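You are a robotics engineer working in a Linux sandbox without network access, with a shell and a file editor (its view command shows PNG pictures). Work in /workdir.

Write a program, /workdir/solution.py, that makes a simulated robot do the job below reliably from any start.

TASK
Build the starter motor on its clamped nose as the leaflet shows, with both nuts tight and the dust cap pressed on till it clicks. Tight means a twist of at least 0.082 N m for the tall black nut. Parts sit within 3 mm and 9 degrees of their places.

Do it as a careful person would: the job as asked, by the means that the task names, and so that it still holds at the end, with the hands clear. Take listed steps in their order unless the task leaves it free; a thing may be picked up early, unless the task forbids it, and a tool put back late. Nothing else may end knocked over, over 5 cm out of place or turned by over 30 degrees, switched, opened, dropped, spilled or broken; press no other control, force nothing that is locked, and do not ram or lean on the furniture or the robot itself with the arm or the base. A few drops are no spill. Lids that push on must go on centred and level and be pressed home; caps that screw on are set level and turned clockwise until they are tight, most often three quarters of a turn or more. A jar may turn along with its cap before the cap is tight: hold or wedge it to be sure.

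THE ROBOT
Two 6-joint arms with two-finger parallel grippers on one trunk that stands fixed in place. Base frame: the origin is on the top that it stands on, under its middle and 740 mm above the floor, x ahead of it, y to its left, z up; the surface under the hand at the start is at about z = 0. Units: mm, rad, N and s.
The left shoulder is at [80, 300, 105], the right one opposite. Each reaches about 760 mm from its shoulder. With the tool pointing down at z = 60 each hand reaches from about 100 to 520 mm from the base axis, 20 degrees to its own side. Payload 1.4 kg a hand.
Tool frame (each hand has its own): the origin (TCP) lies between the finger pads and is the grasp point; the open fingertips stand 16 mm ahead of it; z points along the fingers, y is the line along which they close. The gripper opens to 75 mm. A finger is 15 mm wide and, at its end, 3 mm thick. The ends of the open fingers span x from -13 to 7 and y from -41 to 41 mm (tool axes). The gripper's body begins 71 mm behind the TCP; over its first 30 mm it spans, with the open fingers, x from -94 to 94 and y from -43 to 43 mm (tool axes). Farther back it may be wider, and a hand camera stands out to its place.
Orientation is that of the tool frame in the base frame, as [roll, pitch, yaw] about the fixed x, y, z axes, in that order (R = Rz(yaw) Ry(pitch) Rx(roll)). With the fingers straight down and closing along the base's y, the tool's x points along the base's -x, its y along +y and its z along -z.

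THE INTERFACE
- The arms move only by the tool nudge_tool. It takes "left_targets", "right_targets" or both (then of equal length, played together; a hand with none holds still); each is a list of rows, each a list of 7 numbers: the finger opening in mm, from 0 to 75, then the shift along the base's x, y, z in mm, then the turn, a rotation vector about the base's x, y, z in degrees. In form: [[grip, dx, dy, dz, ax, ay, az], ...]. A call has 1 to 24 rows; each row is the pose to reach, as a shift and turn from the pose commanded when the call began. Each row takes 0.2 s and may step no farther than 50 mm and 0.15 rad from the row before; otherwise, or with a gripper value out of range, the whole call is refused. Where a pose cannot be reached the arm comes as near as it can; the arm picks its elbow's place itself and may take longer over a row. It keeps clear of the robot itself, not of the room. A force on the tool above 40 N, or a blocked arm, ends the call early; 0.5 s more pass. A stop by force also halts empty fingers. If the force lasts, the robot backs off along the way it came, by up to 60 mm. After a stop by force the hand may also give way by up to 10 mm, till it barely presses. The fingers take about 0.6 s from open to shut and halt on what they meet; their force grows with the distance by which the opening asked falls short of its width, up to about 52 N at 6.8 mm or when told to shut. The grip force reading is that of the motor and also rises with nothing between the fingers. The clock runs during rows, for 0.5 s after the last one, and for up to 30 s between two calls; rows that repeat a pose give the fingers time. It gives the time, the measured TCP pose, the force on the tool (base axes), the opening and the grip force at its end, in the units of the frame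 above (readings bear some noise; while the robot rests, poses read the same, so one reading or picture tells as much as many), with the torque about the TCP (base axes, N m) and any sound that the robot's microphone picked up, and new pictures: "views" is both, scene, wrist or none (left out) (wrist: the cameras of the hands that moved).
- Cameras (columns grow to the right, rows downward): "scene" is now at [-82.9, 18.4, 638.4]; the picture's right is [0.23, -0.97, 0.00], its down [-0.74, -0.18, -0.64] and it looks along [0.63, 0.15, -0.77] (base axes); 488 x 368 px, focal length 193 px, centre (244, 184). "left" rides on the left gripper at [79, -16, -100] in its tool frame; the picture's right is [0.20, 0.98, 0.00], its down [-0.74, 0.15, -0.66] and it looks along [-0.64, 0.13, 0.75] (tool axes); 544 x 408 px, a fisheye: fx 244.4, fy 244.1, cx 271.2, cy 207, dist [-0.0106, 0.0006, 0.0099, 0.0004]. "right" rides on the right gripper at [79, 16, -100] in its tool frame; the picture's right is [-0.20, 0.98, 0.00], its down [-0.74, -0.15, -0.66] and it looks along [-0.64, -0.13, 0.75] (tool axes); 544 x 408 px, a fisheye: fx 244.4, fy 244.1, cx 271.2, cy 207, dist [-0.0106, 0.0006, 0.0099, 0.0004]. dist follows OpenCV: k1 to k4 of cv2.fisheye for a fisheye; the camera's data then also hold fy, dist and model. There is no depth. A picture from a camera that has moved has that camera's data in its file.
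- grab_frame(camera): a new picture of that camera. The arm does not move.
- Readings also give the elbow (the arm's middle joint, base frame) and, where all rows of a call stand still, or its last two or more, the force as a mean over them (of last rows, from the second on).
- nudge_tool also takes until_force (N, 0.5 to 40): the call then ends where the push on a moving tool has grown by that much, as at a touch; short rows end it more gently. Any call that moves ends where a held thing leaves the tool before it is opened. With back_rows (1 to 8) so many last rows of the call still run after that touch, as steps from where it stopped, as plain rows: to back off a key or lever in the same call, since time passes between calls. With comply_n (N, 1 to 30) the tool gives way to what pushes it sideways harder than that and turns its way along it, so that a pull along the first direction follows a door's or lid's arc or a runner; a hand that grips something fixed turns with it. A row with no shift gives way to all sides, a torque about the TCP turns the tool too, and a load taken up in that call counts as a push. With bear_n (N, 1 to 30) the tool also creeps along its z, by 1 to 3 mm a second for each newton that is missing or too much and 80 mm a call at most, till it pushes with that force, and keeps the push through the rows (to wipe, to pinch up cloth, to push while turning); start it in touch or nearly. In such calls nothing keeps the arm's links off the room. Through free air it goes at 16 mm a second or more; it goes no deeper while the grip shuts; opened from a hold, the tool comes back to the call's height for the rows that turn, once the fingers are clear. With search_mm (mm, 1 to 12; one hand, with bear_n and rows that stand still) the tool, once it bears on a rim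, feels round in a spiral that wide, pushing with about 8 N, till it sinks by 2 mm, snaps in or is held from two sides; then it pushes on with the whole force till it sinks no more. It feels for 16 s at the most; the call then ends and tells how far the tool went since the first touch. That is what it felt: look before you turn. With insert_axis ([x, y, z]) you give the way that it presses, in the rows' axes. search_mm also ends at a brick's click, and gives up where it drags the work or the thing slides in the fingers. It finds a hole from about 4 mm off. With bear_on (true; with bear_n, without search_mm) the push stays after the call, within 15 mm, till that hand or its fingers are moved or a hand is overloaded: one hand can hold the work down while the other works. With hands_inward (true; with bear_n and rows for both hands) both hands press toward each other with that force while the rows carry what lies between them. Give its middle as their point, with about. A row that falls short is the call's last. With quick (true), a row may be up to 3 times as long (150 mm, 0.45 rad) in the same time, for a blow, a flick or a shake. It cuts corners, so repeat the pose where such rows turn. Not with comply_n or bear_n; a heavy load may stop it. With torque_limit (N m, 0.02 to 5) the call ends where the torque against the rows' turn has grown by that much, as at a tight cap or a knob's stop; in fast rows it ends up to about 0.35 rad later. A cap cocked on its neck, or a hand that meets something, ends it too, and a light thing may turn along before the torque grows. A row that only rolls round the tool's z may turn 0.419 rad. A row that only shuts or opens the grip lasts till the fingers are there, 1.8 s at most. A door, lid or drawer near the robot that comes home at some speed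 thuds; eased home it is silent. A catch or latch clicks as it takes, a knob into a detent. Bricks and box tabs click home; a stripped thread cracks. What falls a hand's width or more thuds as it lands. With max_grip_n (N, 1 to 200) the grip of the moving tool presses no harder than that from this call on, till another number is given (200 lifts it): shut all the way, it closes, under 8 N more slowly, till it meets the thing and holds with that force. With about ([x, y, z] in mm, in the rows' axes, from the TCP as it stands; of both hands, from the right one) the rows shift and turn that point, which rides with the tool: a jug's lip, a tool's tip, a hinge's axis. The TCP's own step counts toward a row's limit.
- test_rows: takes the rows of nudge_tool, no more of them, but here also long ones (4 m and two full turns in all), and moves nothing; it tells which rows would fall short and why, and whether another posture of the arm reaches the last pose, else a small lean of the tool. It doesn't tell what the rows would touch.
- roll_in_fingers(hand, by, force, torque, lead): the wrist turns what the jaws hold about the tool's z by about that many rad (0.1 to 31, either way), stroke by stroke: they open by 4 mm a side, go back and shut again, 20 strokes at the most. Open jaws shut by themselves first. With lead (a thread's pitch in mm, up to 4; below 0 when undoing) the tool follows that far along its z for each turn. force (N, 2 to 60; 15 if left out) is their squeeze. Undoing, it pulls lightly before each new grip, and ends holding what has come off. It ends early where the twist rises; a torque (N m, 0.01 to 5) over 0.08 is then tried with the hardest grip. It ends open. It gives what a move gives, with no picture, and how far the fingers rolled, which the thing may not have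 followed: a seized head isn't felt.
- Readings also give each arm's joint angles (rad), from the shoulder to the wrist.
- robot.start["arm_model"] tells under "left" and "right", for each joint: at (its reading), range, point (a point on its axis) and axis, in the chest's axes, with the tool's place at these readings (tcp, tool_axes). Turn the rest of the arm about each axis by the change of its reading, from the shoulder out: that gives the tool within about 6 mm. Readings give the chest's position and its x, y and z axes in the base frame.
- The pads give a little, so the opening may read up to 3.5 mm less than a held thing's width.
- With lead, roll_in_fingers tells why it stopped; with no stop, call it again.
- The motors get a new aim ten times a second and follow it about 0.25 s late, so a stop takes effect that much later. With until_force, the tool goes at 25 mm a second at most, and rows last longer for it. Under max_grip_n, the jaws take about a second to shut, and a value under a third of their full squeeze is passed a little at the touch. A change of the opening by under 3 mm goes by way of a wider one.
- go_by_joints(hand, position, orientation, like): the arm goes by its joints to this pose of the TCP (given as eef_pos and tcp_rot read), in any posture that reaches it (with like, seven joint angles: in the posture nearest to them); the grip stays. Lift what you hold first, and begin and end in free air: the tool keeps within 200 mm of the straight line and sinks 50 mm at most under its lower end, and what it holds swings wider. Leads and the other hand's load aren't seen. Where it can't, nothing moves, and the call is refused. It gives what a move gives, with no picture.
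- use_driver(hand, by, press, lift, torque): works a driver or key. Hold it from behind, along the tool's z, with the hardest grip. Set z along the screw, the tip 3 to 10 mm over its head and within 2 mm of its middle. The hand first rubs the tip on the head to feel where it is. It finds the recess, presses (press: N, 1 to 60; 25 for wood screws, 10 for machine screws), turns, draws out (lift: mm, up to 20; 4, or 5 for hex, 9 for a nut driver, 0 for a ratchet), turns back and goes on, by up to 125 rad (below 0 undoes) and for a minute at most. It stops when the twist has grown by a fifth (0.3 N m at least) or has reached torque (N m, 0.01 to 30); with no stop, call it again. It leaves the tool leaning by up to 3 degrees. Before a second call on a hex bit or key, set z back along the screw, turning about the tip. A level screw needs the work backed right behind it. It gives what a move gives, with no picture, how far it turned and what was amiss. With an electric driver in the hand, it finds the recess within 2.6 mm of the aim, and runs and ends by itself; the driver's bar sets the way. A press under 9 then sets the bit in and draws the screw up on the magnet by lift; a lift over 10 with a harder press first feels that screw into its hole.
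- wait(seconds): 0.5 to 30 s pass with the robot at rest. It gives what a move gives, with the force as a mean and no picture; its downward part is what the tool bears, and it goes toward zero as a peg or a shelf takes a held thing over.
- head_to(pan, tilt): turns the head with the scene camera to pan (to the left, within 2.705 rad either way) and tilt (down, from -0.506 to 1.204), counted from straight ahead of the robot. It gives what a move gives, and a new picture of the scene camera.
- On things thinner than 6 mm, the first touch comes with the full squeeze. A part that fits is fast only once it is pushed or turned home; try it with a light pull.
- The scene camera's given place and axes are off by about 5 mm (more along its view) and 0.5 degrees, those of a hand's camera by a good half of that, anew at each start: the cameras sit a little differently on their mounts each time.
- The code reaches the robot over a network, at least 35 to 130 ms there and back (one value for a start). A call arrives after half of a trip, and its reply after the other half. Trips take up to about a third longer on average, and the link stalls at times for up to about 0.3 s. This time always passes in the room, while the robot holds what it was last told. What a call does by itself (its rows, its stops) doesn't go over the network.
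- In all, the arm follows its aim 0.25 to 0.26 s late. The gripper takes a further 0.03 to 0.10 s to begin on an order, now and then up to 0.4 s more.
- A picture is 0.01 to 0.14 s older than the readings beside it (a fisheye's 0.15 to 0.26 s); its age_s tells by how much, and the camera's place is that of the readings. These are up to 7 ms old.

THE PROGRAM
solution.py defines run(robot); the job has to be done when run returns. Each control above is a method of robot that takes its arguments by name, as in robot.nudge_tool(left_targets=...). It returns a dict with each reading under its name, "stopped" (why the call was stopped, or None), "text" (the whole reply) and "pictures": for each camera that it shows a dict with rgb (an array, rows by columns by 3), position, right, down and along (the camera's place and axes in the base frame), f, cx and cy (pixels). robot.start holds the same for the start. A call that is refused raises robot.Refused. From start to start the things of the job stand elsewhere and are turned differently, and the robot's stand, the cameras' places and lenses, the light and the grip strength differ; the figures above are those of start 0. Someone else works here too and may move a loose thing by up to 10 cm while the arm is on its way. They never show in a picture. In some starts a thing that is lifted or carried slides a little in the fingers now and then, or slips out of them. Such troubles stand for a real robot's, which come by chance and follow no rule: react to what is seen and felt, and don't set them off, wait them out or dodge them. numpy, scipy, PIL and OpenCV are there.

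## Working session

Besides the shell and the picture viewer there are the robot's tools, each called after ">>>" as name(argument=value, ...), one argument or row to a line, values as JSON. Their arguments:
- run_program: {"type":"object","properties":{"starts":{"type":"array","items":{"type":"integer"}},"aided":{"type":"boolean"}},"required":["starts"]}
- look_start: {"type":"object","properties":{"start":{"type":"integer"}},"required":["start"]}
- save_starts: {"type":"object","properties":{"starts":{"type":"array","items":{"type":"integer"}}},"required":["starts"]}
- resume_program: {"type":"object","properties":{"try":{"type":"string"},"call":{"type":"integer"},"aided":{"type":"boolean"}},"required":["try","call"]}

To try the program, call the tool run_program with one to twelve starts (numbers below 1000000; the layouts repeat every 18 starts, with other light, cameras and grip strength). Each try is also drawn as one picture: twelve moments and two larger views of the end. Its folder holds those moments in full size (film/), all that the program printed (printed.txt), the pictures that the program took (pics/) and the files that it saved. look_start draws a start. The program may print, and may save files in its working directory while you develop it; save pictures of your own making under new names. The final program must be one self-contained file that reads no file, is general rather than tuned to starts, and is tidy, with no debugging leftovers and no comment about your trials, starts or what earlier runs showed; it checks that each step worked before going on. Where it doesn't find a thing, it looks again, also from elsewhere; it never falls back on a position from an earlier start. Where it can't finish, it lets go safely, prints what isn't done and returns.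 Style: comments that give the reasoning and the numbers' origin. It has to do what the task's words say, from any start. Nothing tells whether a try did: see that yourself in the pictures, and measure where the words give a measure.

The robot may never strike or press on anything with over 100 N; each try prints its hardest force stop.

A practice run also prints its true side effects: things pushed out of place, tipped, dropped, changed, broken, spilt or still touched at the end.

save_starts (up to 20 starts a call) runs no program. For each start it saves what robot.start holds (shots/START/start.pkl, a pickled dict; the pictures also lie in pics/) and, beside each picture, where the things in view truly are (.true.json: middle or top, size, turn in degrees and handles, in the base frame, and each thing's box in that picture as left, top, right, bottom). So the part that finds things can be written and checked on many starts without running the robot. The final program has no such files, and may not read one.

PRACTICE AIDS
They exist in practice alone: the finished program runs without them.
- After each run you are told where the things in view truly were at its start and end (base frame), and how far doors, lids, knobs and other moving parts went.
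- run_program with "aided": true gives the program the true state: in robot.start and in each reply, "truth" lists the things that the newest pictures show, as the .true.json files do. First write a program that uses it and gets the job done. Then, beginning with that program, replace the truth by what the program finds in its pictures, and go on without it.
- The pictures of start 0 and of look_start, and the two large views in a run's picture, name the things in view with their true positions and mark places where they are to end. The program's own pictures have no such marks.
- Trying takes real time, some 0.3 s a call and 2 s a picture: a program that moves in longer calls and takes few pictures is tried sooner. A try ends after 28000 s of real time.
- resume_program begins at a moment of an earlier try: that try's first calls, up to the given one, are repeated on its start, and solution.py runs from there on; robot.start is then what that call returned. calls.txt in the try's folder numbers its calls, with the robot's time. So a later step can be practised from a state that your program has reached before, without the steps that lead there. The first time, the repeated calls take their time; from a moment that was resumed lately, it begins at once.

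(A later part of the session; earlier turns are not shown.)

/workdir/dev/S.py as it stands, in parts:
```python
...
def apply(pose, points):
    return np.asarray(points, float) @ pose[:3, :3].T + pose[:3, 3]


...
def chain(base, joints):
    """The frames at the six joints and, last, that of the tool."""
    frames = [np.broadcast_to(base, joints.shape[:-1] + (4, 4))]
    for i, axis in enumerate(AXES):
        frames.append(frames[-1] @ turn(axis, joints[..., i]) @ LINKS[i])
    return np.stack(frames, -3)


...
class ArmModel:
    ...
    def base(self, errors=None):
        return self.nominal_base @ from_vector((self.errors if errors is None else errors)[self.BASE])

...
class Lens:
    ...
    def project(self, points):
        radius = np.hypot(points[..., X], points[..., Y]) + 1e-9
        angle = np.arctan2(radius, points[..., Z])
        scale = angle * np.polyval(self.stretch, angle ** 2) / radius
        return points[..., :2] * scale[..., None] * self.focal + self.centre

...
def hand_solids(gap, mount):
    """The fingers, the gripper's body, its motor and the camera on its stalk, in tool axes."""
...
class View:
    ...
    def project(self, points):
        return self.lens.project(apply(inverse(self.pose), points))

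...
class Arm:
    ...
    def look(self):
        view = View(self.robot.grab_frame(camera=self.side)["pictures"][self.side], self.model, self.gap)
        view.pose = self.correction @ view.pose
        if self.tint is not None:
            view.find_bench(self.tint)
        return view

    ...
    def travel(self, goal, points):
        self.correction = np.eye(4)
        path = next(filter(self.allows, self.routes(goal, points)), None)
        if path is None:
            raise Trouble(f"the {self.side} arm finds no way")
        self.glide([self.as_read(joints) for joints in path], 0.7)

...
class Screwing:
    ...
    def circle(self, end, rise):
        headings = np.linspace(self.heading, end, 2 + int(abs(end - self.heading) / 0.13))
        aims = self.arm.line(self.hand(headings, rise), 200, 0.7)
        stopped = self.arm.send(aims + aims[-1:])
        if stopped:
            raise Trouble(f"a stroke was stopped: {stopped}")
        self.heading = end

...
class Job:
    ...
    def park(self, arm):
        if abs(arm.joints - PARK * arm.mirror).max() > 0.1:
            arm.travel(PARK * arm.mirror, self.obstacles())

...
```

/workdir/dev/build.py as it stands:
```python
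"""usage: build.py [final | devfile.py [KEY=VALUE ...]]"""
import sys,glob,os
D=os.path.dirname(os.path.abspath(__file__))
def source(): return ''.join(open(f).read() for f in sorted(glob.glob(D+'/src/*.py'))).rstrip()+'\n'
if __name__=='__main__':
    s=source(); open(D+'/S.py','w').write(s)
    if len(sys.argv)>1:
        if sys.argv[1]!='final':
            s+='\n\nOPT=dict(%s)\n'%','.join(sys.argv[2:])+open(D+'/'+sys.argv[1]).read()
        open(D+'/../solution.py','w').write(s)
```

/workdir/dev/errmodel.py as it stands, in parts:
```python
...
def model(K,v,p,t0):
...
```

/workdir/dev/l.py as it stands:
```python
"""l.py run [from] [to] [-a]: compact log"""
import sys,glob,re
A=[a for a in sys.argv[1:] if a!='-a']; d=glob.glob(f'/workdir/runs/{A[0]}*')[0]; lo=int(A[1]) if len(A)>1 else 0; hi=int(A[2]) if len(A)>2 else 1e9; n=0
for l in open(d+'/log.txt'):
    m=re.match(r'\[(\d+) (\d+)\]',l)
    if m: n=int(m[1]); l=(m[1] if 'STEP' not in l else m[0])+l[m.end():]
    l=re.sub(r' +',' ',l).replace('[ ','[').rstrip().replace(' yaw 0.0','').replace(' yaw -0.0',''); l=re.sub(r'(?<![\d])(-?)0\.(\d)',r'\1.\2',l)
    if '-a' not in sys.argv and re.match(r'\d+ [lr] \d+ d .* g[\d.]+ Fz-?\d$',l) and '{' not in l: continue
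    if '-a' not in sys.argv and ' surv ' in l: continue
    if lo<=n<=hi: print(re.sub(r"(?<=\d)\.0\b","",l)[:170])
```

```bash
cd /workdir/dev && cat src/k_job.py
```

```text
# ---------------------------------------------------------------------------------------------
# The job
# ---------------------------------------------------------------------------------------------
# Postures of the left arm whose pictures cover its side of the bench twice over, with every
# joint varied so that its error shows. The hand stays above the studs and short of the leaflets.
SURVEY = np.array([
    [0.1, -0.2, 1.65, 1.35, 0.1, -0.1], [0.85, -0.3, 1.95, 1.4, 0.7, -0.7], [0.85, 0, 1.7, 1.35, 0.5, -1.85],
    [0.5, 0.05, 1.75, 1.3, 0.7, -1.7], [0.25, -0.05, 1.6, 1.4, 0.05, -1.6], [-0.4, -0.15, 1.7, 1.3, 0.15, -1.7],
    [-0.65, -0.15, 1.6, 1.35, -0.05, -1.7], [-0.95, -0.35, 1.95, 1.15, 0.25, -1.6],
    [-0.8, -0.5, 2.15, 0.65, 0.75, -1.0], [-0.95, 0.2, 1.3, 1.4, -0.1, 1.65], [-0.85, -0.3, 2.05, 1.4, -0.65, 1.7],
    [-0.25, -0.05, 1.45, 1.35, -0.05, 1.4], [-0.1, -0.2, 1.95, 1.4, -0.6, 1.4]])


class Job:
    def __init__(self, robot):
        self.robot = robot
        self.arms = [Arm(robot, side) for side in ("left", "right")]
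        for arm, other in zip(self.arms, self.arms[::-1]):
            arm.neighbour = other.parked_skin()
        self.to_do = list(STEPS)
        self.nuts_tight = False
        self.motor = []     # the nose and what is on it
        self.loose = []     # the parts on the bench
        self.racks = []
        self.clutter = np.zeros((0, 3))
        self.bare = None    # points on the bare bench, once it is surveyed
        self.mapped = set()     # the kinds of which the survey found every part
        self.vain = []          # spots where a close look didn't find what was thought to be there
        self.last_seen = {}     # by kind, where a part was before it went missing
        self.plan = None        # the one being carried out
        self.failed = []        # those that went wrong
        self.misses = 0         # how many times running the fingers have missed a part

    def obstacles(self, but=None):
        return np.vstack([self.clutter, *(thing.bulk for thing in self.motor + self.loose + self.racks
                                          if thing is not but)])

    def park(self, arm):
        if abs(arm.joints - PARK * arm.mirror).max() > 0.1:
            arm.travel(PARK * arm.mirror, self.obstacles())

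    def make_room(self, arm):
        """Only one arm is out at a time."""
        for other in self.arms:
            if other is not arm:
                self.park(other)

    def go(self, arm, joints, opening=None):
        self.make_room(arm)
        if opening is not None:
            if length((arm.pose - self.motor[0].pose)[:2, 3]) < 120 and arm.pose[Z, 3] < 170:
                arm.travel(arm.raised(arm.joints, 180), self.obstacles())       # out from among the studs
            arm.set_grip(opening)
        arm.travel(joints, self.obstacles())

    # Looking ---------------------------------------------------------------------------------
    def survey(self):
        views = [View(self.robot.start["pictures"][arm.side], arm.model, arm.gap) for arm in self.arms]
        for arm in self.arms:
            for joints in SURVEY * arm.mirror:
                self.go(arm, joints)
                views.append(arm.look())
            own = [view for view in views if view.model is arm.model]
            arm.tint = bench_tint(own)
            for view in own:
                view.find_bench(arm.tint)
        calibrate(views, [(3, 60, 5), (3, 24, 3), (1.5, 9, 1), (1.5, 4, 0.6)])
        self.motor = find(NOSE, 1, views, []) or self.search(NOSE, 1, np.array([350, 0, 0]))
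        self.racks, self.loose = find(HOLDER, 1, views, self.motor), []
        kinds = [step.kind for step in STEPS]
        for kind in sorted(set(kinds), key=lambda kind: -kind.size):
            self.note(find(kind, kinds.count(kind), views, self.motor + self.racks + self.loose))
        self.mapped = set(kinds) - set(Counter(kinds) - Counter(thing.kind for thing in self.loose))
        self.clutter, self.bare = clutter(views, self.motor + self.racks + self.loose)

    def note(self, things):
        self.loose += things
        for thing in things:
            if thing.racked and all(length(rack.middle - thing.middle) > thing.kind.size + 10 for rack in self.racks):
                self.racks.append(Thing(thing.kind.rack[0], thing.pose @ shift(z=-thing.kind.rack[1])))
            cells = ((self.clutter[:, :2] - MAP_LOW) / 6).astype(int)
            self.clutter = self.clutter[~footprints([thing], 6, 12)[tuple(cells.T)]]

    def search(self, kind, count, near):
        """Looks again: round the given spot, then all over, then all over from other places.

        A part that was found in the survey is none of the other things that stood there then."""
        for swing in (0, 0.2, -0.2):
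            strangers = self.vain * (swing == 0) + list(self.clutter) * (kind in self.mapped)
            stops = [(arm, joints) for arm in self.arms for joints in (SURVEY + swing * np.eye(6)[0]) * arm.mirror
                     if swing == 0 or arm.clearance(joints[None], self.obstacles(), arm.gap)[0] > 15]
            order = np.argsort([length((arm.model.camera(joints)[:3, 3] - near)[:2]) for arm, joints in stops])
            views = []
            for batch in (order[:7], order[7:]):
                for arm, joints in (stops[i] for i in sorted(batch)):
                    self.go(arm, joints)
                    views.append(arm.look())
                calibrate(views[-len(batch):], [(1.5, 9, 1), (1.5, 4, 0.6)])
                found = find(kind, count, views, self.motor + self.racks + self.loose, strangers, kind in self.mapped)
                for thing in found if kind in (GASKET, PLATE, COVER) else ():
                    prop_up(thing, views, self.neighbours(thing))
                if found:
                    return found
        raise GiveUp(f"the {kind.name} is nowhere to be seen")

    def neighbours(self, thing):
        return [other for other in self.motor + self.loose + self.racks
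                if other is not thing and length(other.middle - thing.middle) < 3 * other.kind.size + 20]

    # Planning --------------------------------------------------------------------------------
    def holds(self, steps, fallen, rough=False):
        """Plans as far as the arm and the grasp go. What failed before costs more."""
        return [Plan(cost + 0.4 * sum(plan.arm is arm and np.allclose(plan.grasp, grasp) for plan in self.failed),
                     step, arm, grasp)
                for step in steps for arm in self.arms for cost, grasp in step.grasps(fallen, rough)]

    def stopovers(self, kind, rests, points):
        """The part on free spots of the bench, those between the arms and the motor first."""
        spots = self.bare[np.argsort(length(self.bare - (270, 0.7 * self.motor[0].middle[Y], 0)))]
        room = KDTree(points[:, :2]).query(spots[:, :2])[0]
        spots = spots[room > max(kind.size + 10, 35)]
        for _ in range(14):
            if len(spots):
                for rest in rests:
                    count = 6 if tilt_of(rest) > 0.8 else 3 if kind.symmetry == 2 else 1
                    for yaw in np.arange(count) * 60 * DEG:
                        yield Thing(kind, shift(*spots[0]) @ turn(Z, yaw) @ rest)
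                spots = spots[length(spots - spots[0]) > 50]

    def permitted(self, plan):
        """Whether the robot will go to those ends of the plan that are settled."""
        arm = plan.arm
        self.make_room(arm)
        for high, low in ((plan.hover, plan.pick), (plan.arrival, plan.place)):
            if low is not None and (arm.bars(low) or not arm.may_go(high, low, plan.step.opening)):
                arm.barred.append(low)
                return False
        return True

    def relays(self, homeward, thing):
        """Plans to move a thing to where a hand can take it home from."""
        points, kind = self.obstacles(thing), thing.kind
        plans = with_pick(self.holds(self.to_do[:1], thing.fallen, rough=True), thing, points)
        plans = list(itertools.islice(filter(self.permitted, plans), 16))
        for rests in [kind.rests()[1:]] * (thing.lying and kind is ARMATURE) + [[np.eye(4)]]:   # it is top-heavy
            for stopover in self.stopovers(kind, rests, points) if plans else ():
                for onward in with_pick(homeward[stopover.fallen], stopover, points)[:1]:
                    for plan in with_stopover(plans, stopover, points)[:1]:
                        yield plan._replace(cost=plan.cost + onward.cost + 0.5)

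    def plans(self):
        """The plans for the next part, the best first. Parts that are alike may go in in any order."""
        kind = self.to_do[0].kind
        steps = [step for step in self.to_do if step.kind is kind]
        if not any(thing.kind is kind for thing in self.loose):
            self.note(self.search(kind, len(steps), self.last_seen.get(kind, self.motor[0].middle)))
        things = [thing for thing in self.loose if thing.kind is kind]
        points = self.obstacles(things[0] if len(things) == 1 else None)
        homeward = [with_seat(self.holds(steps, fallen), self.motor[0], points) for fallen in (False, True)]
        plans = [plan for thing in things for plan in with_pick(homeward[thing.fallen], thing, self.obstacles(thing))]
        if all(plan.cost > 3 for plan in plans):
            plans += [plan for thing in things for plan in itertools.islice(self.relays(homeward, thing), 8)]
        if not plans or self.misses > 2 or things[0].askew:
            plans = [plan for thing in things for plan in itertools.islice(
                sweeps(thing, steps[0], self.arms, self.obstacles(thing), self.bare), 8)] or plans
        return cheapest_first(plans)

    def choose(self):
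        """The best plan that the robot will carry out. What it bars is left out when planning anew."""
        bars = None
        while bars != (bars := sum(len(arm.barred) for arm in self.arms)):
            plans = self.plans()
            for plan in plans:
                if plan.cost < plans[0].cost + 1 and self.permitted(plan):
                    return plan
        # The things may be mere look-alikes, or have been moved since: the next try begins afresh.
        kind = self.to_do[0].kind
        self.loose = [thing for thing in self.loose if thing.kind is not kind]
        for arm in self.arms:
            arm.barred.clear()
        raise Trouble(f"no hand can bring the {kind.name} to its place")

    # Carrying --------------------------------------------------------------------------------
    def examine(self, plan):
        """Looks at the thing from close by; it may have been moved since it was last seen."""
        arm, thing = plan.arm, plan.thing
        self.go(arm, arm.solve(plan.hover), plan.gap)
        self.last_seen[thing.kind] = thing.middle
        view, others = arm.look(), self.neighbours(thing)
        settle(thing, [view], 13, others, any_turn=not (thing.lying or thing.askew))
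        if thing.kind in (BRUSH, NUT):      # these look much the same when they have fallen over
            foot = shift(*thing.middle[:2], support(thing.middle, others))
            for rival in (Thing(thing.kind, foot @ rest) for rest in thing.kind.rests()):
                settle(rival, [view], 6, others, any_turn=True)
                if score([rival], [view], others) > score([thing], [view], others) + 0.04:
                    thing.pose = rival.pose
        if not shows(thing, view, others):
            self.loose.remove(thing)
            self.vain.append(self.last_seen[thing.kind])
            raise Trouble(f"the {thing.kind.name} isn't where it was")

    def descend(self, plan, goal):
        """Brings the fingers down to the thing. A pose in which they are blocked isn't tried again."""
        arm = plan.arm
        with suppress(Trouble):
            arm.slide(shift(z=10) @ goal)
            if (arm.pose - goal)[Z, 3] < 17:
                arm.reach(goal)
        if (arm.pose - goal)[Z, 3] > 4:
            arm.barred.append(plan.pick)
            self.retreat(plan, goal)
        # For a thin part they must touch what it lies on, and for the thinnest bear on that, so that both do.
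        if finger_height(goal, plan.gap) < support(plan.thing.middle, self.motor + self.racks) + 1:
            arm.push(shift(z=-3) @ goal)
            if plan.step.kind.rack and not plan.sweep:
                arm.push(shift(z=(arm.pose - goal)[Z, 3] - 5) @ goal)

    def retreat(self, plan, goal):
        self.misses += 1
        plan.arm.set_grip(plan.gap)
        plan.arm.slide(shift(z=(goal - plan.arm.pose)[Z, 3] + HOVER + 5) @ plan.arm.pose)
        raise Trouble(f"the fingers missed the {plan.thing.kind.name}")

    def sweep(self, plan):
        arm, thing, before = plan.arm, plan.thing, plan.thing.middle
        self.examine(plan)
        aside = shift(*(thing.middle - before)[:2])
        self.misses = 0
        self.descend(plan, aside @ plan.pick)
        self.loose.remove(thing)        # it will be looked for anew
        arm.push(shift(z=-3) @ aside @ plan.place)
        arm.slide(shift(z=HOVER) @ arm.pose)

    def pick(self, plan):
        arm, thing = plan.arm, plan.thing
        self.examine(plan)
        tools = tool_poses(thing.turned(plan.skew), plan.grasp, plan.gap)
        turns = length(difference(tools, plan.pick)[:, 3:])
        if turns.min() > 0.25:
            raise Trouble(f"the {thing.kind.name} has turned")
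        goal = tools[turns.argmin()]
        self.descend(plan, goal)
        arm.close_on(np.ptp(BRUSH.hull @ plan.grasp[:3, Y]) if thing.kind is BRUSH else plan.step.width)
        if not arm.gripping:
            self.retreat(plan, goal)
        self.misses = 0
        arm.held = Thing(thing.kind, inverse(arm.pose) @ thing.turned(plan.skew).pose)
        arm.first_sight, arm.snapped = None, False
        self.loose.remove(thing)
        on_motor = length((plan.arrival - goal)[:2, 3]) < 30
        arm.slide(shift(z=max(HOVER, on_motor * (plan.arrival - goal)[Z, 3])) @ goal)
        arm.check_grip()
        # The jaws have centred it.
        arm.held.pose = shift(y=-arm.held.middle[Y]) @ arm.held.pose
        sight_load(arm, [arm.look()])

    def put_down(self, plan):
        arm, rest = plan.arm, plan.stopover
        self.go(arm, arm.solve(plan.arrival))
        arm.check_grip()
        sight_load(arm, [arm.look()])
        tools = tool_poses(rest, inverse(arm.held.pose), plan.step.opening)
        goal = tools[length(difference(tools, arm.pose)[:, 3:]).argmin()]
        arm.slide(shift(z=6) @ goal)
        arm.push(shift(z=-1) @ goal)
        arm.set_grip(plan.step.opening)
        self.loose.append(rest)
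        arm.held = None
        arm.slide(shift(z=HOVER) @ goal)

    def put_in(self, plan):
        arm, step = plan.arm, plan.step
        self.go(arm, arm.solve(plan.arrival))
        fitting = Fitting(arm, step, self.motor)
        try:
            fitting.insert()
        except Trouble:
            if arm.gripping:        # if not, it may have slipped out into its seat
                raise
        if step.kind is CAP and arm.gripping:
            fitting.press_home()
        part = fitting.release()
        seen = fitting.inspect(part)
        if seen is not part or step.kind is CAP and not arm.snapped:
            self.loose += [seen] if seen else []
            self.last_seen[step.kind] = part.middle
            raise Trouble(f"the {step.kind.name} isn't home")
        self.motor.append(part)
        self.to_do.remove(step)

    def tighten_nuts(self):
        """Runs both nuts down before tightening either: one alone would tip the cover. Tightening
        the second may ease the first, which is therefore tried again."""
        screwings = []
        for nut in (thing for thing in self.motor if thing.kind is NUT):
            step = min((step for step in STEPS if step.kind is NUT),
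                       key=lambda step: length((self.motor[0].pose @ step.seat - nut.pose)[:2, 3]))
            screwings.append(max((Screwing(arm, step, nut, lean, self.motor, self.obstacles(nut))
                                  for lean in (32, 25, 40) for arm in self.arms), key=lambda way: way.swing))
        first, second = screwings
        for screwing, work in ((first, first.run_down), (second, second.run_down),
                               (second, second.tighten), (first, first.tighten), (second, second.tighten)):
            arm = screwing.arm
            screwing.heading = (screwing.first + screwing.last) / 2
            self.go(arm, arm.solve(screwing.hand(screwing.heading, 15)), screwing.step.opening)
            arm.slide(screwing.hand(screwing.heading))
            work()
            screwing.circle((screwing.first + screwing.last) / 2, 0)
            arm.slide(screwing.hand(screwing.heading, 15))
        self.nuts_tight = True

    def advance(self):
        self.plan = None
        if self.bare is None:
            self.survey()
        elif self.to_do[0].kind is CAP and not self.nuts_tight:
            self.tighten_nuts()
        else:
            self.plan = self.choose()
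            if self.plan.sweep:
                self.sweep(self.plan)
            else:
                self.pick(self.plan)
                (self.put_down if self.plan.stopover else self.put_in)(self.plan)

    def recover(self):
        """Empties the hands after a trouble. What one still holds goes on a free spot of the
        bench, or else back where it came from."""
        for arm in self.arms:
            if arm.held and not arm.gripping:
                self.last_seen[arm.held.kind], arm.held = arm.load.middle, None
            if arm.held:
                step, points = self.plan.step, self.obstacles()
                fitting = Fitting(arm, step, self.motor)
                if length(fitting.stray) < 20 and fitting.height < step.arrival:
                    arm.push(shift(z=step.arrival - APPROACH / 2 - fitting.height) @ arm.pose)
                as_held = [Plan(0, step, arm, inverse(arm.held.pose))]
                plans = (plan for stopover in self.stopovers(step.kind, [np.eye(4)], points)
                         for plan in with_stopover(as_held, stopover, points))
                self.put_down(next(plans, self.plan._replace(arrival=self.plan.hover, stopover=self.plan.thing)))
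            elif arm.gap > arm.grip + 3:
                arm.set_grip(arm.gap + 12)

    def withdraw(self):
        for arm in sorted(self.arms, key=lambda arm: abs(arm.pose[Y, 3])):
            self.park(arm)

    def attempt(self, work):
        """Tells whether the work went through. A fit to a useless picture fails with a ValueError."""
        try:
            self.recover()
            work()
        except (Trouble, self.robot.Refused, ValueError) as trouble:
            print(f"Trying again: {trouble}")
            self.failed += [self.plan] if self.plan else []
            return False
        return True

    def build(self):
        tries = Counter()
        while self.to_do:
            tries[len(self.to_do)] += 1
            if tries[len(self.to_do)] > 20:
                raise GiveUp("a step went wrong too often")
            self.attempt(self.advance)


def run(robot):
    job = Job(robot)
    try:
        job.build()
        print("The motor is built.")
    except GiveUp as reason:
        undone = [step.kind.name for step in job.to_do] + ["tightening the nuts"] * (not job.nuts_tight)
        print(f"Stopped, because {reason}. Not done: {', '.join(undone)}.")
    if not any(job.attempt(job.withdraw) for _ in range(3)):
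        print("The hands could not be drawn clear.")
```

```bash
cd /workdir/dev && cat wrap.py dv.py t17.py ed.py; ls /workdir | head -30; ls /workdir/*/ | head -5
```

```text
# ---- dev wrapper: logging, overlays, state pickles ----
import pickle,time,os,io,traceback,sys
np.set_printoptions(suppress=True,linewidth=200,precision=1,floatmode='fixed')
KINDS={v.name:v for v in list(globals().values()) if isinstance(v,Kind)}
class Proxy:
    def __init__(s,r): s.r=r; s.start=r.start; s.Refused=r.Refused; s.n=0; s.t=0; s.truth=None
    def __getattr__(s,k):
        f=getattr(s.r,k)
        def g(**kw):
            s.n+=1; s.last=o=f(**kw); s.t=o.get('t',s.t); s.truth=o.get('truth',s.truth); return o
        return g
def log(*a): print(f'[{R.n} {R.t:.0f}]',*a,file=LOGF,flush=True)
class Pk(pickle.Pickler):
    def persistent_id(s,o):
        if o is R: return 'robot'
        if isinstance(o,Kind): return 'K'+o.name
        if isinstance(o,Step) and o in STEPS: return 'S%d'%STEPS.index(o)
        if isinstance(o,type) and globals().get(o.__name__) is o and o.__module__==__name__: return 'C'+o.__name__
class Un(pickle.Unpickler):
    def persistent_load(s,i): return R if i=='robot' else KINDS[i[1:]] if i[0]=='K' else STEPS[int(i[1:])] if i[0]=='S' else globals()[i[1:]]
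def save(name,o):
    with open(name,'wb') as f: Pk(f).dump(o)
def crop(v,tgt,half,px=300,things=(),others=(),gamma=.7,text='',second=()):
    d=np.asarray(tgt,float)-v.eye; D=length(d); z=d/D; x=unit(np.cross(z,[0,0,1.])); y=np.cross(z,x)
    a=(np.arange(px)-(px-1)/2)*2*half/px
    o=sample(v.rgb,v.project(np.asarray(tgt)+a[None,:,None]*x+a[:,None,None]*y),cv2.INTER_CUBIC)
    o=np.ascontiguousarray((255*(o[...,::-1]/255.)**gamma).astype(np.uint8))
    for A,B,c in((things,[*others,*second],(0,255,0)),(second,[*others,*things],(255,0,255))):
      if A:
        Q=visible_edges(v,A,B)[0]-v.eye
        for q in np.stack([Q@x,Q@y],-1)/(Q@z)[...,None]*D*px/2/half+(px-1)/2: cv2.circle(o,tuple((q*8).astype(int).tolist()),5,c,-1,cv2.LINE_8,3)
    cv2.putText(o,text,(2,12),0,.42,(0,255,255),1)
    return o
def after(cls,name,fn,before=None):
    f=getattr(cls,name,None)
    if f is None: return
    def g(*a,**k):
        b=before(*a,**k) if before else None
        r=f(*a,**k)
        try: fn(r,b,*a,**k)
        except Exception: log(traceback.format_exc())
        return r
    setattr(cls,name,g)
def v6(T): d=difference(T,np.eye(4)); d[3:]/=DEG; return d
CUR={}; PRINT=print
def off(job,arm):
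    st=CUR.get('step')
    if not arm.held or st is None: return ''
    seat=job.seat(st) if hasattr(job,'seat') else job.motor[0].pose@st.seat
    L=arm.load.pose; H=turn(Z,yaw_of(arm.pose)+np.pi)[:3,:3]; p=2*np.pi/(st.kind.symmetry or 1e9); d=(L[:3,3]-seat[:3,3])@H
    if length(d[:2])>30: return ''
    return str(d)+(' rot%s'%r if abs(r:=np.r_[(L[:3,2]@H)[:2],(yaw_of(inverse(seat)@L)+p/2)%p-p/2]/DEG).max()>1 else '')
def snap(job,arm,view,tgt,half):
    L=[Thing(arm.held.kind,view.tool@arm.held.pose)] if arm.held else []
    cv2.imwrite(f'dbg/{R.n:04d}.png',crop(view,tgt,half,300,L,(),text=f'{R.n}',second=job.motor if length(tgt[:2]-job.motor[0].middle[:2])<80 else ()))
    save(f'dbg/{R.n:04d}.pkl',dict(rgb=view.rgb,side=arm.side,pose=view.pose,read=view.read,lens=view.lens,gap=view.gap,model=arm.model,tint=arm.tint,held=arm.held,motor=job.motor,step=CUR.get('step')))
def hooks():
    def snd(r,b,arm,steps,**k):
        if CUR.get('step') is None: return
        extra=[f'{x}:{arm.reply[x]}' for x in arm.reply if x not in ('t','text','pictures','stopped','truth','stops so far') and not x.startswith(('left_','right_','chest','head')) and 'allow a turn' not in x]
        e=difference(steps[-1],b); log(' ',arm.side[0],len(steps),'d',e[:3],'%.0f'%(length(e[3:])/DEG),k or '','g%.1f'%arm.gap,'Fz%.0f'%arm.reading('wrist_force')[2],'TOUCH'+r[14:17] if r and 'changed by' in r else r or '',*extra)
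    after(Arm,'send',snd,lambda arm,*a,**k:arm.aim)
    S0=Arm.send
    def S1(arm,*a,**k):
        try: return S0(arm,*a,**k)
        except Trouble: t=arm.reply['text']; i=t.find('out of reach'); log('   FELL',t[max(0,i-60):i+160].replace('\n',' ')); raise
    Arm.send=S1
    G0=Arm.glide; dropped=Counter(); rng=np.random.default_rng(int(abs(sum(R.start['left_wrist_force'])*1000+sum(R.start['left_eef_pos'])*10)))
    def G1(arm,aims,share):
        if arm.held and share>.6 and len(aims)>6 and any(w in arm.held.kind.name for w in OPT.get('drop',())) and dropped[arm.held.kind]<OPT.get('times',1):
            dropped[arm.held.kind]+=1; k=rng.integers(0,min(len(aims)-1,OPT.get('rows',5))); g=arm.grip
            if k: arm.send(aims[:k])
            log('   DROP',arm.load.middle); arm.set_grip(arm.width+8); arm.set_grip(g); raise Trouble('test drop')
        return G0(arm,aims,share)
    Arm.glide=G1
    class G: pass
    def gafter(name,fn,before=None):
        setattr(G,name,globals()[name]); after(G,name,fn,before); globals()[name]=getattr(G,name)
    def sl(r,b,arm,views,*a,**k):
        view=views[-1]; L=Thing(arm.held.kind,view.tool@arm.held.pose); H=turn(Z,yaw_of(arm.pose)+np.pi)[:3,:3]; d=difference(L.pose,view.tool@b)
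        if length(d[:3])>.4 or length(d[3:])>.015 or arm.first_sight in views: log('     load',d[:3]@H,d[3:]@H/DEG,'s%.0f'%(100*score([L],views,())),off(JOB,arm))
        snap(JOB,arm,view,L.middle,L.kind.size+12)
    gafter('sight_load',sl,lambda arm,*a,**k:arm.held.pose.copy())
    def sm(view,b,arm,motor,focus,*a,**k):
        CUR['view']=view
        if isinstance(sys._getframe(2).f_locals.get('self'),Screwing): return
        d=difference(view.tool,b); L=[Thing(arm.held.kind,view.tool@arm.held.pose)] if arm.held else []
        log('    ',sys._getframe(3).f_code.co_name,'m%.1f/%.0f'%(length(d[:3]),100*score(motor,[view],L)),off(JOB,arm))
        snap(JOB,arm,view,*((L[0].middle,L[0].kind.size+12) if L else (np.array(focus),40)))
    gafter('sight_motor',sm,lambda arm,*a,**k:arm.pose)
    def lk(r,b,thing,view,others):
        if sys._getframe(2).f_code.co_name=='examine':
            d=difference(thing.pose,CUR['was']); log('   like',thing.middle,d[:3],'%.0f L%.0f s%.0f p%.0f'%(d[5]/DEG,100*score([thing],[view],others),100*score([thing],[view],others),100*paint_share(thing,[view],others))); snap(JOB,JOB.plan.arm,view,thing.middle,20); cv2.imwrite(f'dbg/{R.n:04d}.png',crop(view,thing.middle,thing.kind.size+12,300,[thing],text=f'{R.n}'))
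    gafter('shows',lk); gafter('settle',lambda r,b,t,v,rad,o,**k:rad==6 and log('   rival %.0f'%(100*score([t],v,o))),lambda t,v,rad,*a,**k:rad==13 and CUR.update(was=t.pose.copy()))
    def fd(r,b,kind,count,views,*a):
        log('   find' if len(r)<count or JOB.bare is not None else '   surv',kind.name,len(views),*[str(t.middle.round().astype(int))+'L'*t.lying for t in r])
        if OPT.get('views') and kind is NOSE or CUR.get('step') and len(views)<10: save(f'views{R.n}.pkl',[{k:getattr(v,k) for k in ('rgb','pose','read','lens','gap','model')} for v in views])
    gafter('find',fd); gafter('prop_up',lambda r,b,t,*a:log('   prop',t.middle,'%.0f'%(tilt_of(t.pose)/DEG)))
    def se(r,b,f,part):
        v=CUR['view']; log('   SEAT','ok' if r is part else r and (r.pose-part.pose)[:3,3],'s%.0f'%(100*score([part],[v],f.motor)))
    after(Fitting,'inspect',se)
    after(Arm,'allows',lambda r,b,arm,p,*a:r or 'body' in R.last['text'] or log('   SHORT',R.last['text'].split('(')[1][:100]))
    after(Arm,'may_go',lambda r,b,arm,h,l,g:r or log('   BARRED',arm.side,l[:3,3]))
    def probe(arm,tag):
        p=JOB.plan
        if OPT.get('probe') and p and not arm.held and p.thing in JOB.loose:
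            t=Thing(p.thing.kind,p.thing.pose); s=settle(t,[arm.look()],4); H=turn(Z,yaw_of(arm.pose)+np.pi)[:3,:3]
            log('   probe',tag,((t.pose-p.thing.pose)[:3,3]@H)[:2],'s%.0f'%(100*s),'hand',(arm.pose-p.thing.pose)[:3,3]@H,'tip %.1f'%finger_height(arm.pose,arm.gap))
    after(Arm,'set_grip',lambda r,b,arm,o:probe(arm,'shut'),lambda arm,o:probe(arm,'open'))
    after(Screwing,'tighten',lambda r,b,s:log('   TIGHT',s.arm.side,'%.2f h %.2f seen %s fr'%(r,s.height,np.array(s.sightings[-3:])),100*s.friction(np.linspace(s.first,s.last,3))))
    after(Screwing,'run_down',lambda r,b,s:log('   DOWN',s.arm.side,'%.0f'%(2*s.swing/DEG),np.array(s.sightings[::3])))
    after(Screwing,'steady_twist',lambda r,b,s:log('   twist %.2f'%r,s.arm.gap))
    globals()['print']=lambda *a,**k:PRINT(*a,**k) if k else (log('PRINT',*a),'test drop' in a[0] or PRINT(R.n,a[0].replace('Trying again: the ','')[-70:]))
    def start_step(job,*a):
        i=17-len(job.to_do); save(f'state{R.n}.pkl',(R.n,job)); log('STEP',i,job.to_do[0].kind.name,'cpu %.0f'%time.process_time())
        CUR[i]=CUR.get(i,0)+1
        if i>=OPT.get('stop',99) or CUR[i]>OPT.get('most',99): raise SystemExit
    after(Job,'advance',lambda *a:None,start_step)
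    def chosen(p,b,job):
        CUR['step']=p.step; log('   plan',STEPS.index(p.step),p.arm.side,'cost %.1f lean %.0f'%(p.cost,180-tilt_of(p.arrival)/DEG),'RELAY %s'%p.stopover.middle if p.stopover else '','SWEEP %s %s'%(p.pick[:3,3],p.place[:3,3]) if p.sweep else 'skew'*bool(p.skew[1,1]<1))
    after(Job,'choose',chosen)
run_final=run
def run(robot):
    global R,LOGF,JOB
    R=Proxy(robot); LOGF=open('log.txt','w'); os.makedirs('dbg',exist_ok=True); hooks()
    init=Job.__init__
    def init2(s,r):
        global JOB
        JOB=s; init(s,r)
    Job.__init__=init2
    try:
        if 'resume' in OPT:
            folder,i=OPT['resume']; R.n,JOB=Un(open(f'/workdir/runs/{folder}/state{i}.pkl','rb')).load()
            JOB.__dict__.setdefault('misses',0)
            if 'exp' in OPT: exec(open('/workdir/dev/'+OPT['exp']).read(),globals())
            else:
                Job.__init__=lambda s,r:setattr(s,'__dict__',JOB.__dict__); run_final(R)
        else: run_final(R)
    except SystemExit: pass
    except Exception: log(traceback.format_exc(-2)); print(traceback.format_exc()[-150:])
    log('END cpu %.0f'%time.process_time())
from surv import *
KINDS=[v for v in vars(S).values() if isinstance(v,Kind)]; BY={k.name:k for k in KINDS}
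def grid(ims,n):
    h=max(i.shape[0] for i in ims); w=max(i.shape[1] for i in ims)
    ims=[cv2.copyMakeBorder(i,0,h-i.shape[0],0,w-i.shape[1],0) for i in ims]
    ims=ims+[np.zeros_like(ims[0])]*(-len(ims)%n)
    return np.vstack([np.hstack(ims[i:i+n]) for i in range(0,len(ims),n)])
def crop(v,tgt,half,px=300,things=(),others=(),gamma=.7,text='',second=()):
    d=np.asarray(tgt,float)-v.eye; D=length(d); z=d/D; x=unit(np.cross(z,[0,0,1.])); y=np.cross(z,x)
    a=(np.arange(px)-(px-1)/2)*2*half/px
    o=sample(v.rgb,v.project(np.asarray(tgt)+a[None,:,None]*x+a[:,None,None]*y),cv2.INTER_CUBIC)
    o=np.ascontiguousarray((255*(o[...,::-1]/255.)**gamma).astype(np.uint8))
    for A,B,c in((things,[*others,*second],(0,255,0)),(second,[*others,*things],(255,0,255))):
      if A:
        Q=visible_edges(v,A,B)[0]-v.eye
        for q in np.stack([Q@x,Q@y],-1)/(Q@z)[...,None]*D*px/2/half+(px-1)/2: cv2.circle(o,tuple((q*8).astype(int).tolist()),5,c,-1,cv2.LINE_8,3)
    cv2.putText(o,text,(2,12),0,.42,(0,255,255),1)
    return o
def truth_thing(t):
    k=BY[t['name']]
    if t['tilt']>45: return None
    return Thing(k,shift(*t['centre'][:2],t['foot_top_z'][0])@turn(Z,t['yaw']*DEG))
import glob,os,re
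class Un(pickle.Unpickler):
    def persistent_load(s,i): return None if i=='robot' else BY[i[1:]] if i[0]=='K' else STEPS[int(i[1:])] if i[0]=='S' else getattr(S,i[1:])
def dbg(run,n):
    d=glob.glob(f'/workdir/runs/{run}*')[0]; o=Un(open(f'{d}/dbg/{n:04d}.pkl','rb')).load(); v=View.__new__(View)
    for k in('pose','read','lens','gap','model'): setattr(v,k,o[k])
    v.rgb=o['rgb'] if 'rgb' in o else cv2.imread(sorted(glob.glob(f'{d}/pics/*t.png'))[sorted(glob.glob(d+'/dbg/*.png')).index(f'{d}/dbg/{n:04d}.png')])[...,::-1].copy(); v.hand=hand_solids(v.gap,v.model.nominal_mount)[:4]; v.clear=v.clear_pixels(6).astype(np.uint8); v.edges=edge_field(v.rgb); v.find_bench(o['tint'])
    return v,(Thing(o['held'].kind,v.tool@o['held'].pose) if o['held'] else None),o['motor']
np.set_printoptions(suppress=True,linewidth=200,precision=1,floatmode='fixed')
def state(run,upto=1e9):
    fs=glob.glob(glob.glob(f'/workdir/runs/{run}*')[0]+'/state*.pkl'); k=lambda f:int(f.split('state')[1][:-4])
    return Un(open(max((f for f in fs if k(f)<=upto),key=k),'rb')).load()[1]
def views(run,n):
    d=glob.glob(f'/workdir/runs/{run}*')[0]; V=[]; J=state(run)
    for o in Un(open(f'{d}/views{n}.pkl','rb')).load():
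        v=View.__new__(View); v.__dict__.update(o); v.hand=hand_solids(v.gap,v.model.nominal_mount)[:4]; v.clear=v.clear_pixels(6).astype(np.uint8); v.edges=edge_field(v.rgb)
        v.find_bench(J.arms[int(v.model.nominal_base[1,3]<0)].tint); V.append(v)
    return V
def tfind(kind,count,V,known,least=.06):
    LK=S.likeness
    def lk(t,vs,o):
        s=LK(t,vs,o); sc=score([t],vs,o)
        if sc>least: print('  ',t.middle.round().astype(int),'L%.0f s%.0f p%.0f n%d'%(100*s,100*sc,100*paint_share(t,vs,o),len(vs)))
        return s
    S.likeness=lk; r=find(kind,count,V,known); S.likeness=LK; return r
from dv import *
def rep(a,j,J):
    F=chain(a.model.base(),j); print(' q',(j/DEG).round(),F[2:,:3,3].round().astype(int).tolist(),'lean %.0f'%(180-tilt_of(F[6])/DEG),'cam',apply(F[6],a.model.mount()[:3,3]).round())
    S_=hand_solids(69,a.model.nominal_mount); P=J.obstacles()
    for s in S_:
        d=s.distance(apply(inverse(F[6]),P)); print('  ','%.0f'%d.min(),P[d.argmin()].round(),'zmin %.0f'%apply(F[6],s.corners)[:,2].min(),end=';')
    print()
v,_,_=dbg('047_start192',440); J=state('047_start192',446); a=J.arms[0]
J.loose=[t for t in J.loose if t.kind is not PLATE]
rep(a,a.solve(shift(z=-18)@v.tool),J)
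J=state('047_start186',300); J.permitted=lambda p:True
P=[p for p in J.plans() if p.stopover and length(p.stopover.middle-(153,33,25))<2]
for p in P[:1]: rep(p.arm,p.arm.solve(p.arrival),J); print(p.thing.middle,p.thing.lying)
import glob
def sub(old,new,count=1):
    hits=[f for f in glob.glob('/workdir/dev/src/*.py')+['/workdir/dev/wrap.py'] if glob.glob(f) and old in open(f).read()]
    assert len(hits)==1,(hits,old); s=open(hits[0]).read(); assert count==0 or s.count(old)==count,(s.count(old),old)
    open(hits[0],'w').write(s.replace(old,new))
def between(a,b,new):
    hits=[f for f in glob.glob('/workdir/dev/src/*.py')+['/workdir/dev/wrap.py'] if a in open(f).read()]; assert len(hits)==1,(hits,a); s=open(hits[0]).read(); assert s.count(a)==1,a
    i=s.index(a); j=s.index(b,i+len(a)) if b else len(s); open(hits[0],'w').write(s[:i]+new+s[j:])
dev
pics
runs
shots
solution.py
start0
tmp
/workdir/dev/:
S.py
ba.py
base.py
build.py
```

```bash
cd /workdir/runs; ls | tail -15; ls 047_start192 | head -30; ls 047_start192/film; grep -n "leant" 047_start192/*.txt 047_start186/*.txt | cut -c1-600 | head; sed -n 436,450p 047_start192/calls.txt | cut -c1-300
```

```text
045_start146
046_start180
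046_start183
046_start185
046_start192
046_start195
046_start197
047_start181
047_start184
047_start186
047_start187
047_start190
047_start192
047_start196
047_start197
calls.txt
dbg
film
film.png
log.txt
pics
printed.txt
solution.py
state0.pkl
state101.pkl
state148.pkl
state166.pkl
state199.pkl
state258.pkl
state275.pkl
state323.pkl
state344.pkl
state395.pkl
state446.pkl
state486.pkl
state501.pkl
state554.pkl
state84.pkl
views123.pkl
views188.pkl
views221.pkl
views297.pkl
views366.pkl
views527.pkl
views84.pkl
00_0s.png
01_25s.png
02_50s.png
03_72s.png
04_125s.png
05_158s.png
06_210s.png
07_263s.png
08_330s.png
09_408s.png
10_513s.png
11_615s.png
047_start192/log.txt:274:[441 493]   l 4 d [  0.6   0.8 -19.8] 1  g69.4 Fz4  the left forearm leant on something, up to 9 N:
047_start192/log.txt:275:[442 494]   l 3 d [  0.4   0.1 -10.8] 0  g69.4 Fz19  the left forearm leant on something, up to 38 N: hardest press of base, trunk or arm so far:38 N
047_start192/log.txt:276:[443 495]   l 3 d [ 0.0  0.0 -1.0] 0  g69.4 Fz23  the left forearm leant on something, up to 40 N: hardest press of base, trunk or arm so far:40 N
047_start192/log.txt:277:[444 496]   l 3 d [ 0.0  0.0 -1.0] 0  g69.4 Fz8 stopped in row 3 (left hand): the arm was blocked (forearm on something outside); the commanded pose is now the measured one the left forearm leant on something, up to 43 N: hardest press of base, trunk or arm so far:43 N stopped in row 3 (left hand):the arm was blocked (forearm on something outside); the commanded pose is now the measured one
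047_start192/log.txt:278:[445 497]   l 2 d [0.0 0.0 0.0] 0  g69.4 Fz2  the left forearm leant on something, up to 15 N: hardest press of base, trunk or arm so far:43 N
047_start186/log.txt:204:[334 449]   l 26 d [-336.0 -283.0   25.8] 95  g52.0 Fz-1 stopped in row 24 (left hand): the arm was blocked (forearm on something outside); the commanded pose is now the measured one the left forearm leant on something, up to 25 N: stopped in row 24 (left hand):the arm was blocked (forearm on something outside); the commanded pose is now the measured one
436 485.5 s test_rows
437 486.5 s nudge_tool
438 486.6 s test_rows
439 490.6 s nudge_tool
440 490.7 s grab_frame
441 493.0 s nudge_tool
442 494.2 s nudge_tool
443 495.4 s nudge_tool
444 496.5 s nudge_tool
445 497.4 s nudge_tool
446 499.0 s nudge_tool
447 500.1 s test_rows
448 500.1 s test_rows
449 500.2 s test_rows
450 500.3 s test_rows
```

```bash
cd /workdir/dev; python l.py 047_start192 430 450 -a | cut -c1-260 | head -50; python l.py 047_start186 317 340 -a | cut -c1-260 | head -50
```

```text
430 BARRED left [164.8 279.9 16.8]
432 l 15 d [-130.8 217.4 169.6] 78 g57.6 Fz-1
434 BARRED left [162.9 284.8 17]
436 plan 4 left cost 3.3 lean 33 RELAY [195 99 4.5]
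437 l 2 d [.0 .0 .0] 0 g69.4 Fz1
439 l 17 d [-52.3 -71.8 -247.4] 103 g69.4 Fz2
440 like [164.4 281.8 4.5] [-.1 .1 .0] 0 L56 s56 p84
441 l 4 d [.6 .8 -19.8] 1 g69.4 Fz4 the left forearm leant on something, up to 9 N:
442 l 3 d [.4 .1 -10.8] 0 g69.4 Fz19 the left forearm leant on something, up to 38 N: hardest press of base, trunk or arm so far:38 N
443 l 3 d [.0 .0 -1] 0 g69.4 Fz23 the left forearm leant on something, up to 40 N: hardest press of base, trunk or arm so far:40 N
444 l 3 d [.0 .0 -1] 0 g69.4 Fz8 stopped in row 3 (left hand): the arm was blocked (forearm on something outside); the commanded pose is now the measured one the left for
445 l 2 d [.0 .0 .0] 0 g69.4 Fz2 the left forearm leant on something, up to 15 N: hardest press of base, trunk or arm so far:43 N
446 l 5 d [.2 .1 26.6] 0 g69.4 Fz-2 hardest press of base, trunk or arm so far:43 N
446 PRINT Trying again: the fingers missed the brown brush plate
[446 499] STEP 4 brown brush plate cpu 106
447 BARRED left [164.3 280 16.8]
448 BARRED left [164.9 283.4 16.8]
449 BARRED left [165.3 285 17.1]
450 BARRED left [164.3 281.1 16]
317 find black magnet can 7 [534 310 27]L
323 plan 3 left cost 2.2 lean 50 RELAY [153 33 25] skew
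324 l 2 d [.0 .0 .0] 0 g66 Fz-3
326 l 18 d [232.8 -89.7 -125.1] 106 g66 Fz-0
327 like [534.9 311.2 27] [.4 1.1 .0] 1 L56 s56 p43
328 l 4 d [1.6 -.5 -21.4] 1 g66 Fz-1
329 l 3 d [-.5 .1 -10.1] 0 g66 Fz2
330 l 2 d [.0 .0 .0] 0 g52 Fz-0
331 l 5 d [-.3 .4 30.2] 0 g52 Fz-6
332 load [-.4 -.1 -1.2] [-.0 .6 .0] s59
334 l 26 d [-336 -283 25.8] 95 g52 Fz-1 stopped in row 24 (left hand): the arm was blocked (forearm on something outside); the commanded pose is now the measured one the 
334 PRINT Trying again: stopped in row 24 (left hand): the arm was blocked (forearm on something outside)
337 l 37 d [62.2 -32.7 -28.1] 166 g52 Fz-0
339 l 4 d [2.6 1.5 -22.7] 1 g52 Fz-1
340 l 4 d [1.9 -.3 -6.7] 0 g52 Fz1
```

```bash
cd /workdir; rm -f tmp/a.png; python -c "
import cv2,numpy as np
a=cv2.imread('runs/047_start192/film/10_513s.png'); b=cv2.imread('runs/047_start192/film/09_408s.png'); print(a.shape)
cv2.imwrite('tmp/a.png',np.hstack([a,b]))"
```

```text
(400, 640, 3)
```

View /workdir/tmp/a.png

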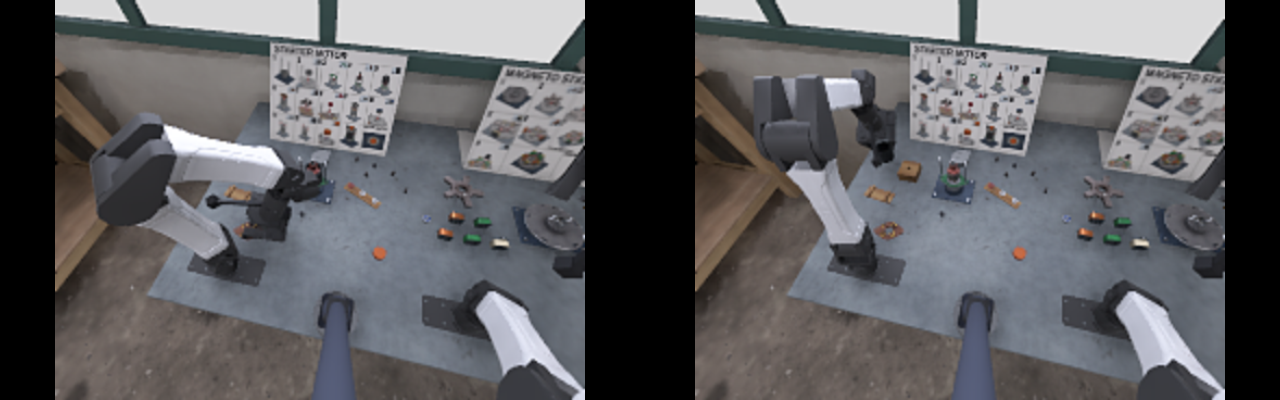

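```bash
cd /workdir/dev; cat > x4.py <<'EOF'
def run(robot):
    job=Job(robot); L,Rr=job.arms
    import pickle
    out=[]
    job.park(Rr)
    L.travel(np.array([-0.6,-0.1,1.7,1.35,0,0]),np.zeros((0,3)))
    Rr.travel(np.array([1.1,-0.75,1.9,-0.2,0,0]),np.zeros((0,3)))
    for q in ([-0.4,-0.1,1.7,1.35,0,0],[-0.4,-0.1,1.7,1.35,0,1.57],[-0.9,-0.2,1.7,1.35,0,0],[-0.4,-0.2,2.0,0.3,0,0]):
        L.travel(np.array(q),np.zeros((0,3)))
        v=Rr.look(); F=chain(L.model.base(),L.joints)
        im=cv2.resize(v.rgb[...,::-1],None,fx=4,fy=4,interpolation=cv2.INTER_CUBIC); im=(255*(im/255.)**.6).astype(np.uint8)
        def dots(P,c):
            for p in v.project(np.array(P)): cv2.circle(im,tuple(((p+.5)*4).astype(int).tolist()),2,c,-1)
        dots(F[:,:3,3],(0,0,255))
        dots(apply(F[4],[[-x,0,z] for x in range(0,121,10) for z in (0,)]+[[-x,0,z] for x in (50,100) for z in (-30,30)]),(0,255,0))
        for s in hand_solids(L.gap,L.model.nominal_mount): dots(apply(F[6],s.corners),(255,0,255))
        c=((v.project(F[4,:3,3])+.5)*4).astype(int); im=np.pad(im,((400,400),(400,400),(0,0)))[c[1]+50:c[1]+750,c[0]+50:c[0]+750]
        out.append(im)
    cv2.imwrite('arm.png',np.vstack([np.hstack(out[:2]),np.hstack(out[2:])]))
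EOF
python build.py x4.py
```

```text
(no output)
```

>>> run_program(
  starts=[0],
)

```text
start 0: the program ran to its end; ended at 21 s after 18 calls; force stops 0; side effects: none; picture: runs/048_start0/film.png
truly, at the start (base frame, mm): large black bearing middle [139.0, 47.0, 5.0], turned 107.0 degrees; green starter gasket middle [299.0, 285.0, 12.0], turned -53.0 degrees; starter armature middle [449.0, 260.0, 54.0], turned -116.0 degrees; black magnet can middle [179.0, 196.0, 25.0], turned -141.0 degrees; brown brush plate middle [285.0, 155.0, 5.0], turned -111.0 degrees; carbon brush middle [530.0, -155.0, 8.0], turned -92.0 degrees; carbon brush middle [506.0, -309.0, 8.0], turned -94.0 degrees; alloy end cover middle [383.0, -115.0, 14.0], turned 37.0 degrees; small blue bearing middle [459.0, -254.0, 5.0], turned 140.0 degrees; steel stud washer middle [258.0, -92.0, 15.0], turned -62.0 degrees; steel stud washer middle [278.0, -131.0, 15.0], turned -62.0 degrees; tall black nut middle [404.0, 111.0, 6.0], turned -113.0 degrees; tall black nut middle [594.0, -311.0, 6.0], turned -128.0 degrees; orange dust cap middle [303.0, -259.0, 7.0], turned -56.0 degrees; armature holder middle [378.0, 185.0, 16.0], turned -90.0 degrees; gasket rest middle [299.0, 285.0, 6.0], turned -53.0 degrees
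truly, at the end (base frame, mm): large black bearing middle [139.0, 47.0, 5.0], turned 107.0 degrees; green starter gasket middle [299.0, 285.0, 12.0], turned -53.0 degrees; starter armature middle [449.0, 260.0, 54.0], turned -116.0 degrees; black magnet can middle [179.0, 196.0, 25.0], turned -141.0 degrees; brown brush plate middle [285.0, 155.0, 5.0], turned -111.0 degrees; carbon brush middle [530.0, -155.0, 8.0], turned -92.0 degrees; alloy end cover middle [383.0, -115.0, 14.0], turned 37.0 degrees; tall black nut middle [404.0, 111.0, 6.0], turned -113.0 degrees; orange dust cap middle [303.0, -259.0, 7.0], turned -56.0 degrees; armature holder middle [378.0, 185.0, 16.0], turned -90.0 degrees; starter leaflet middle [595.0, 100.0, 133.0], turned -89.0 degrees; gasket rest middle [299.0, 285.0, 6.0], turned -53.0 degrees; pegged washer holder middle [258.0, -92.0, 9.0], turned -62.0 degrees
```

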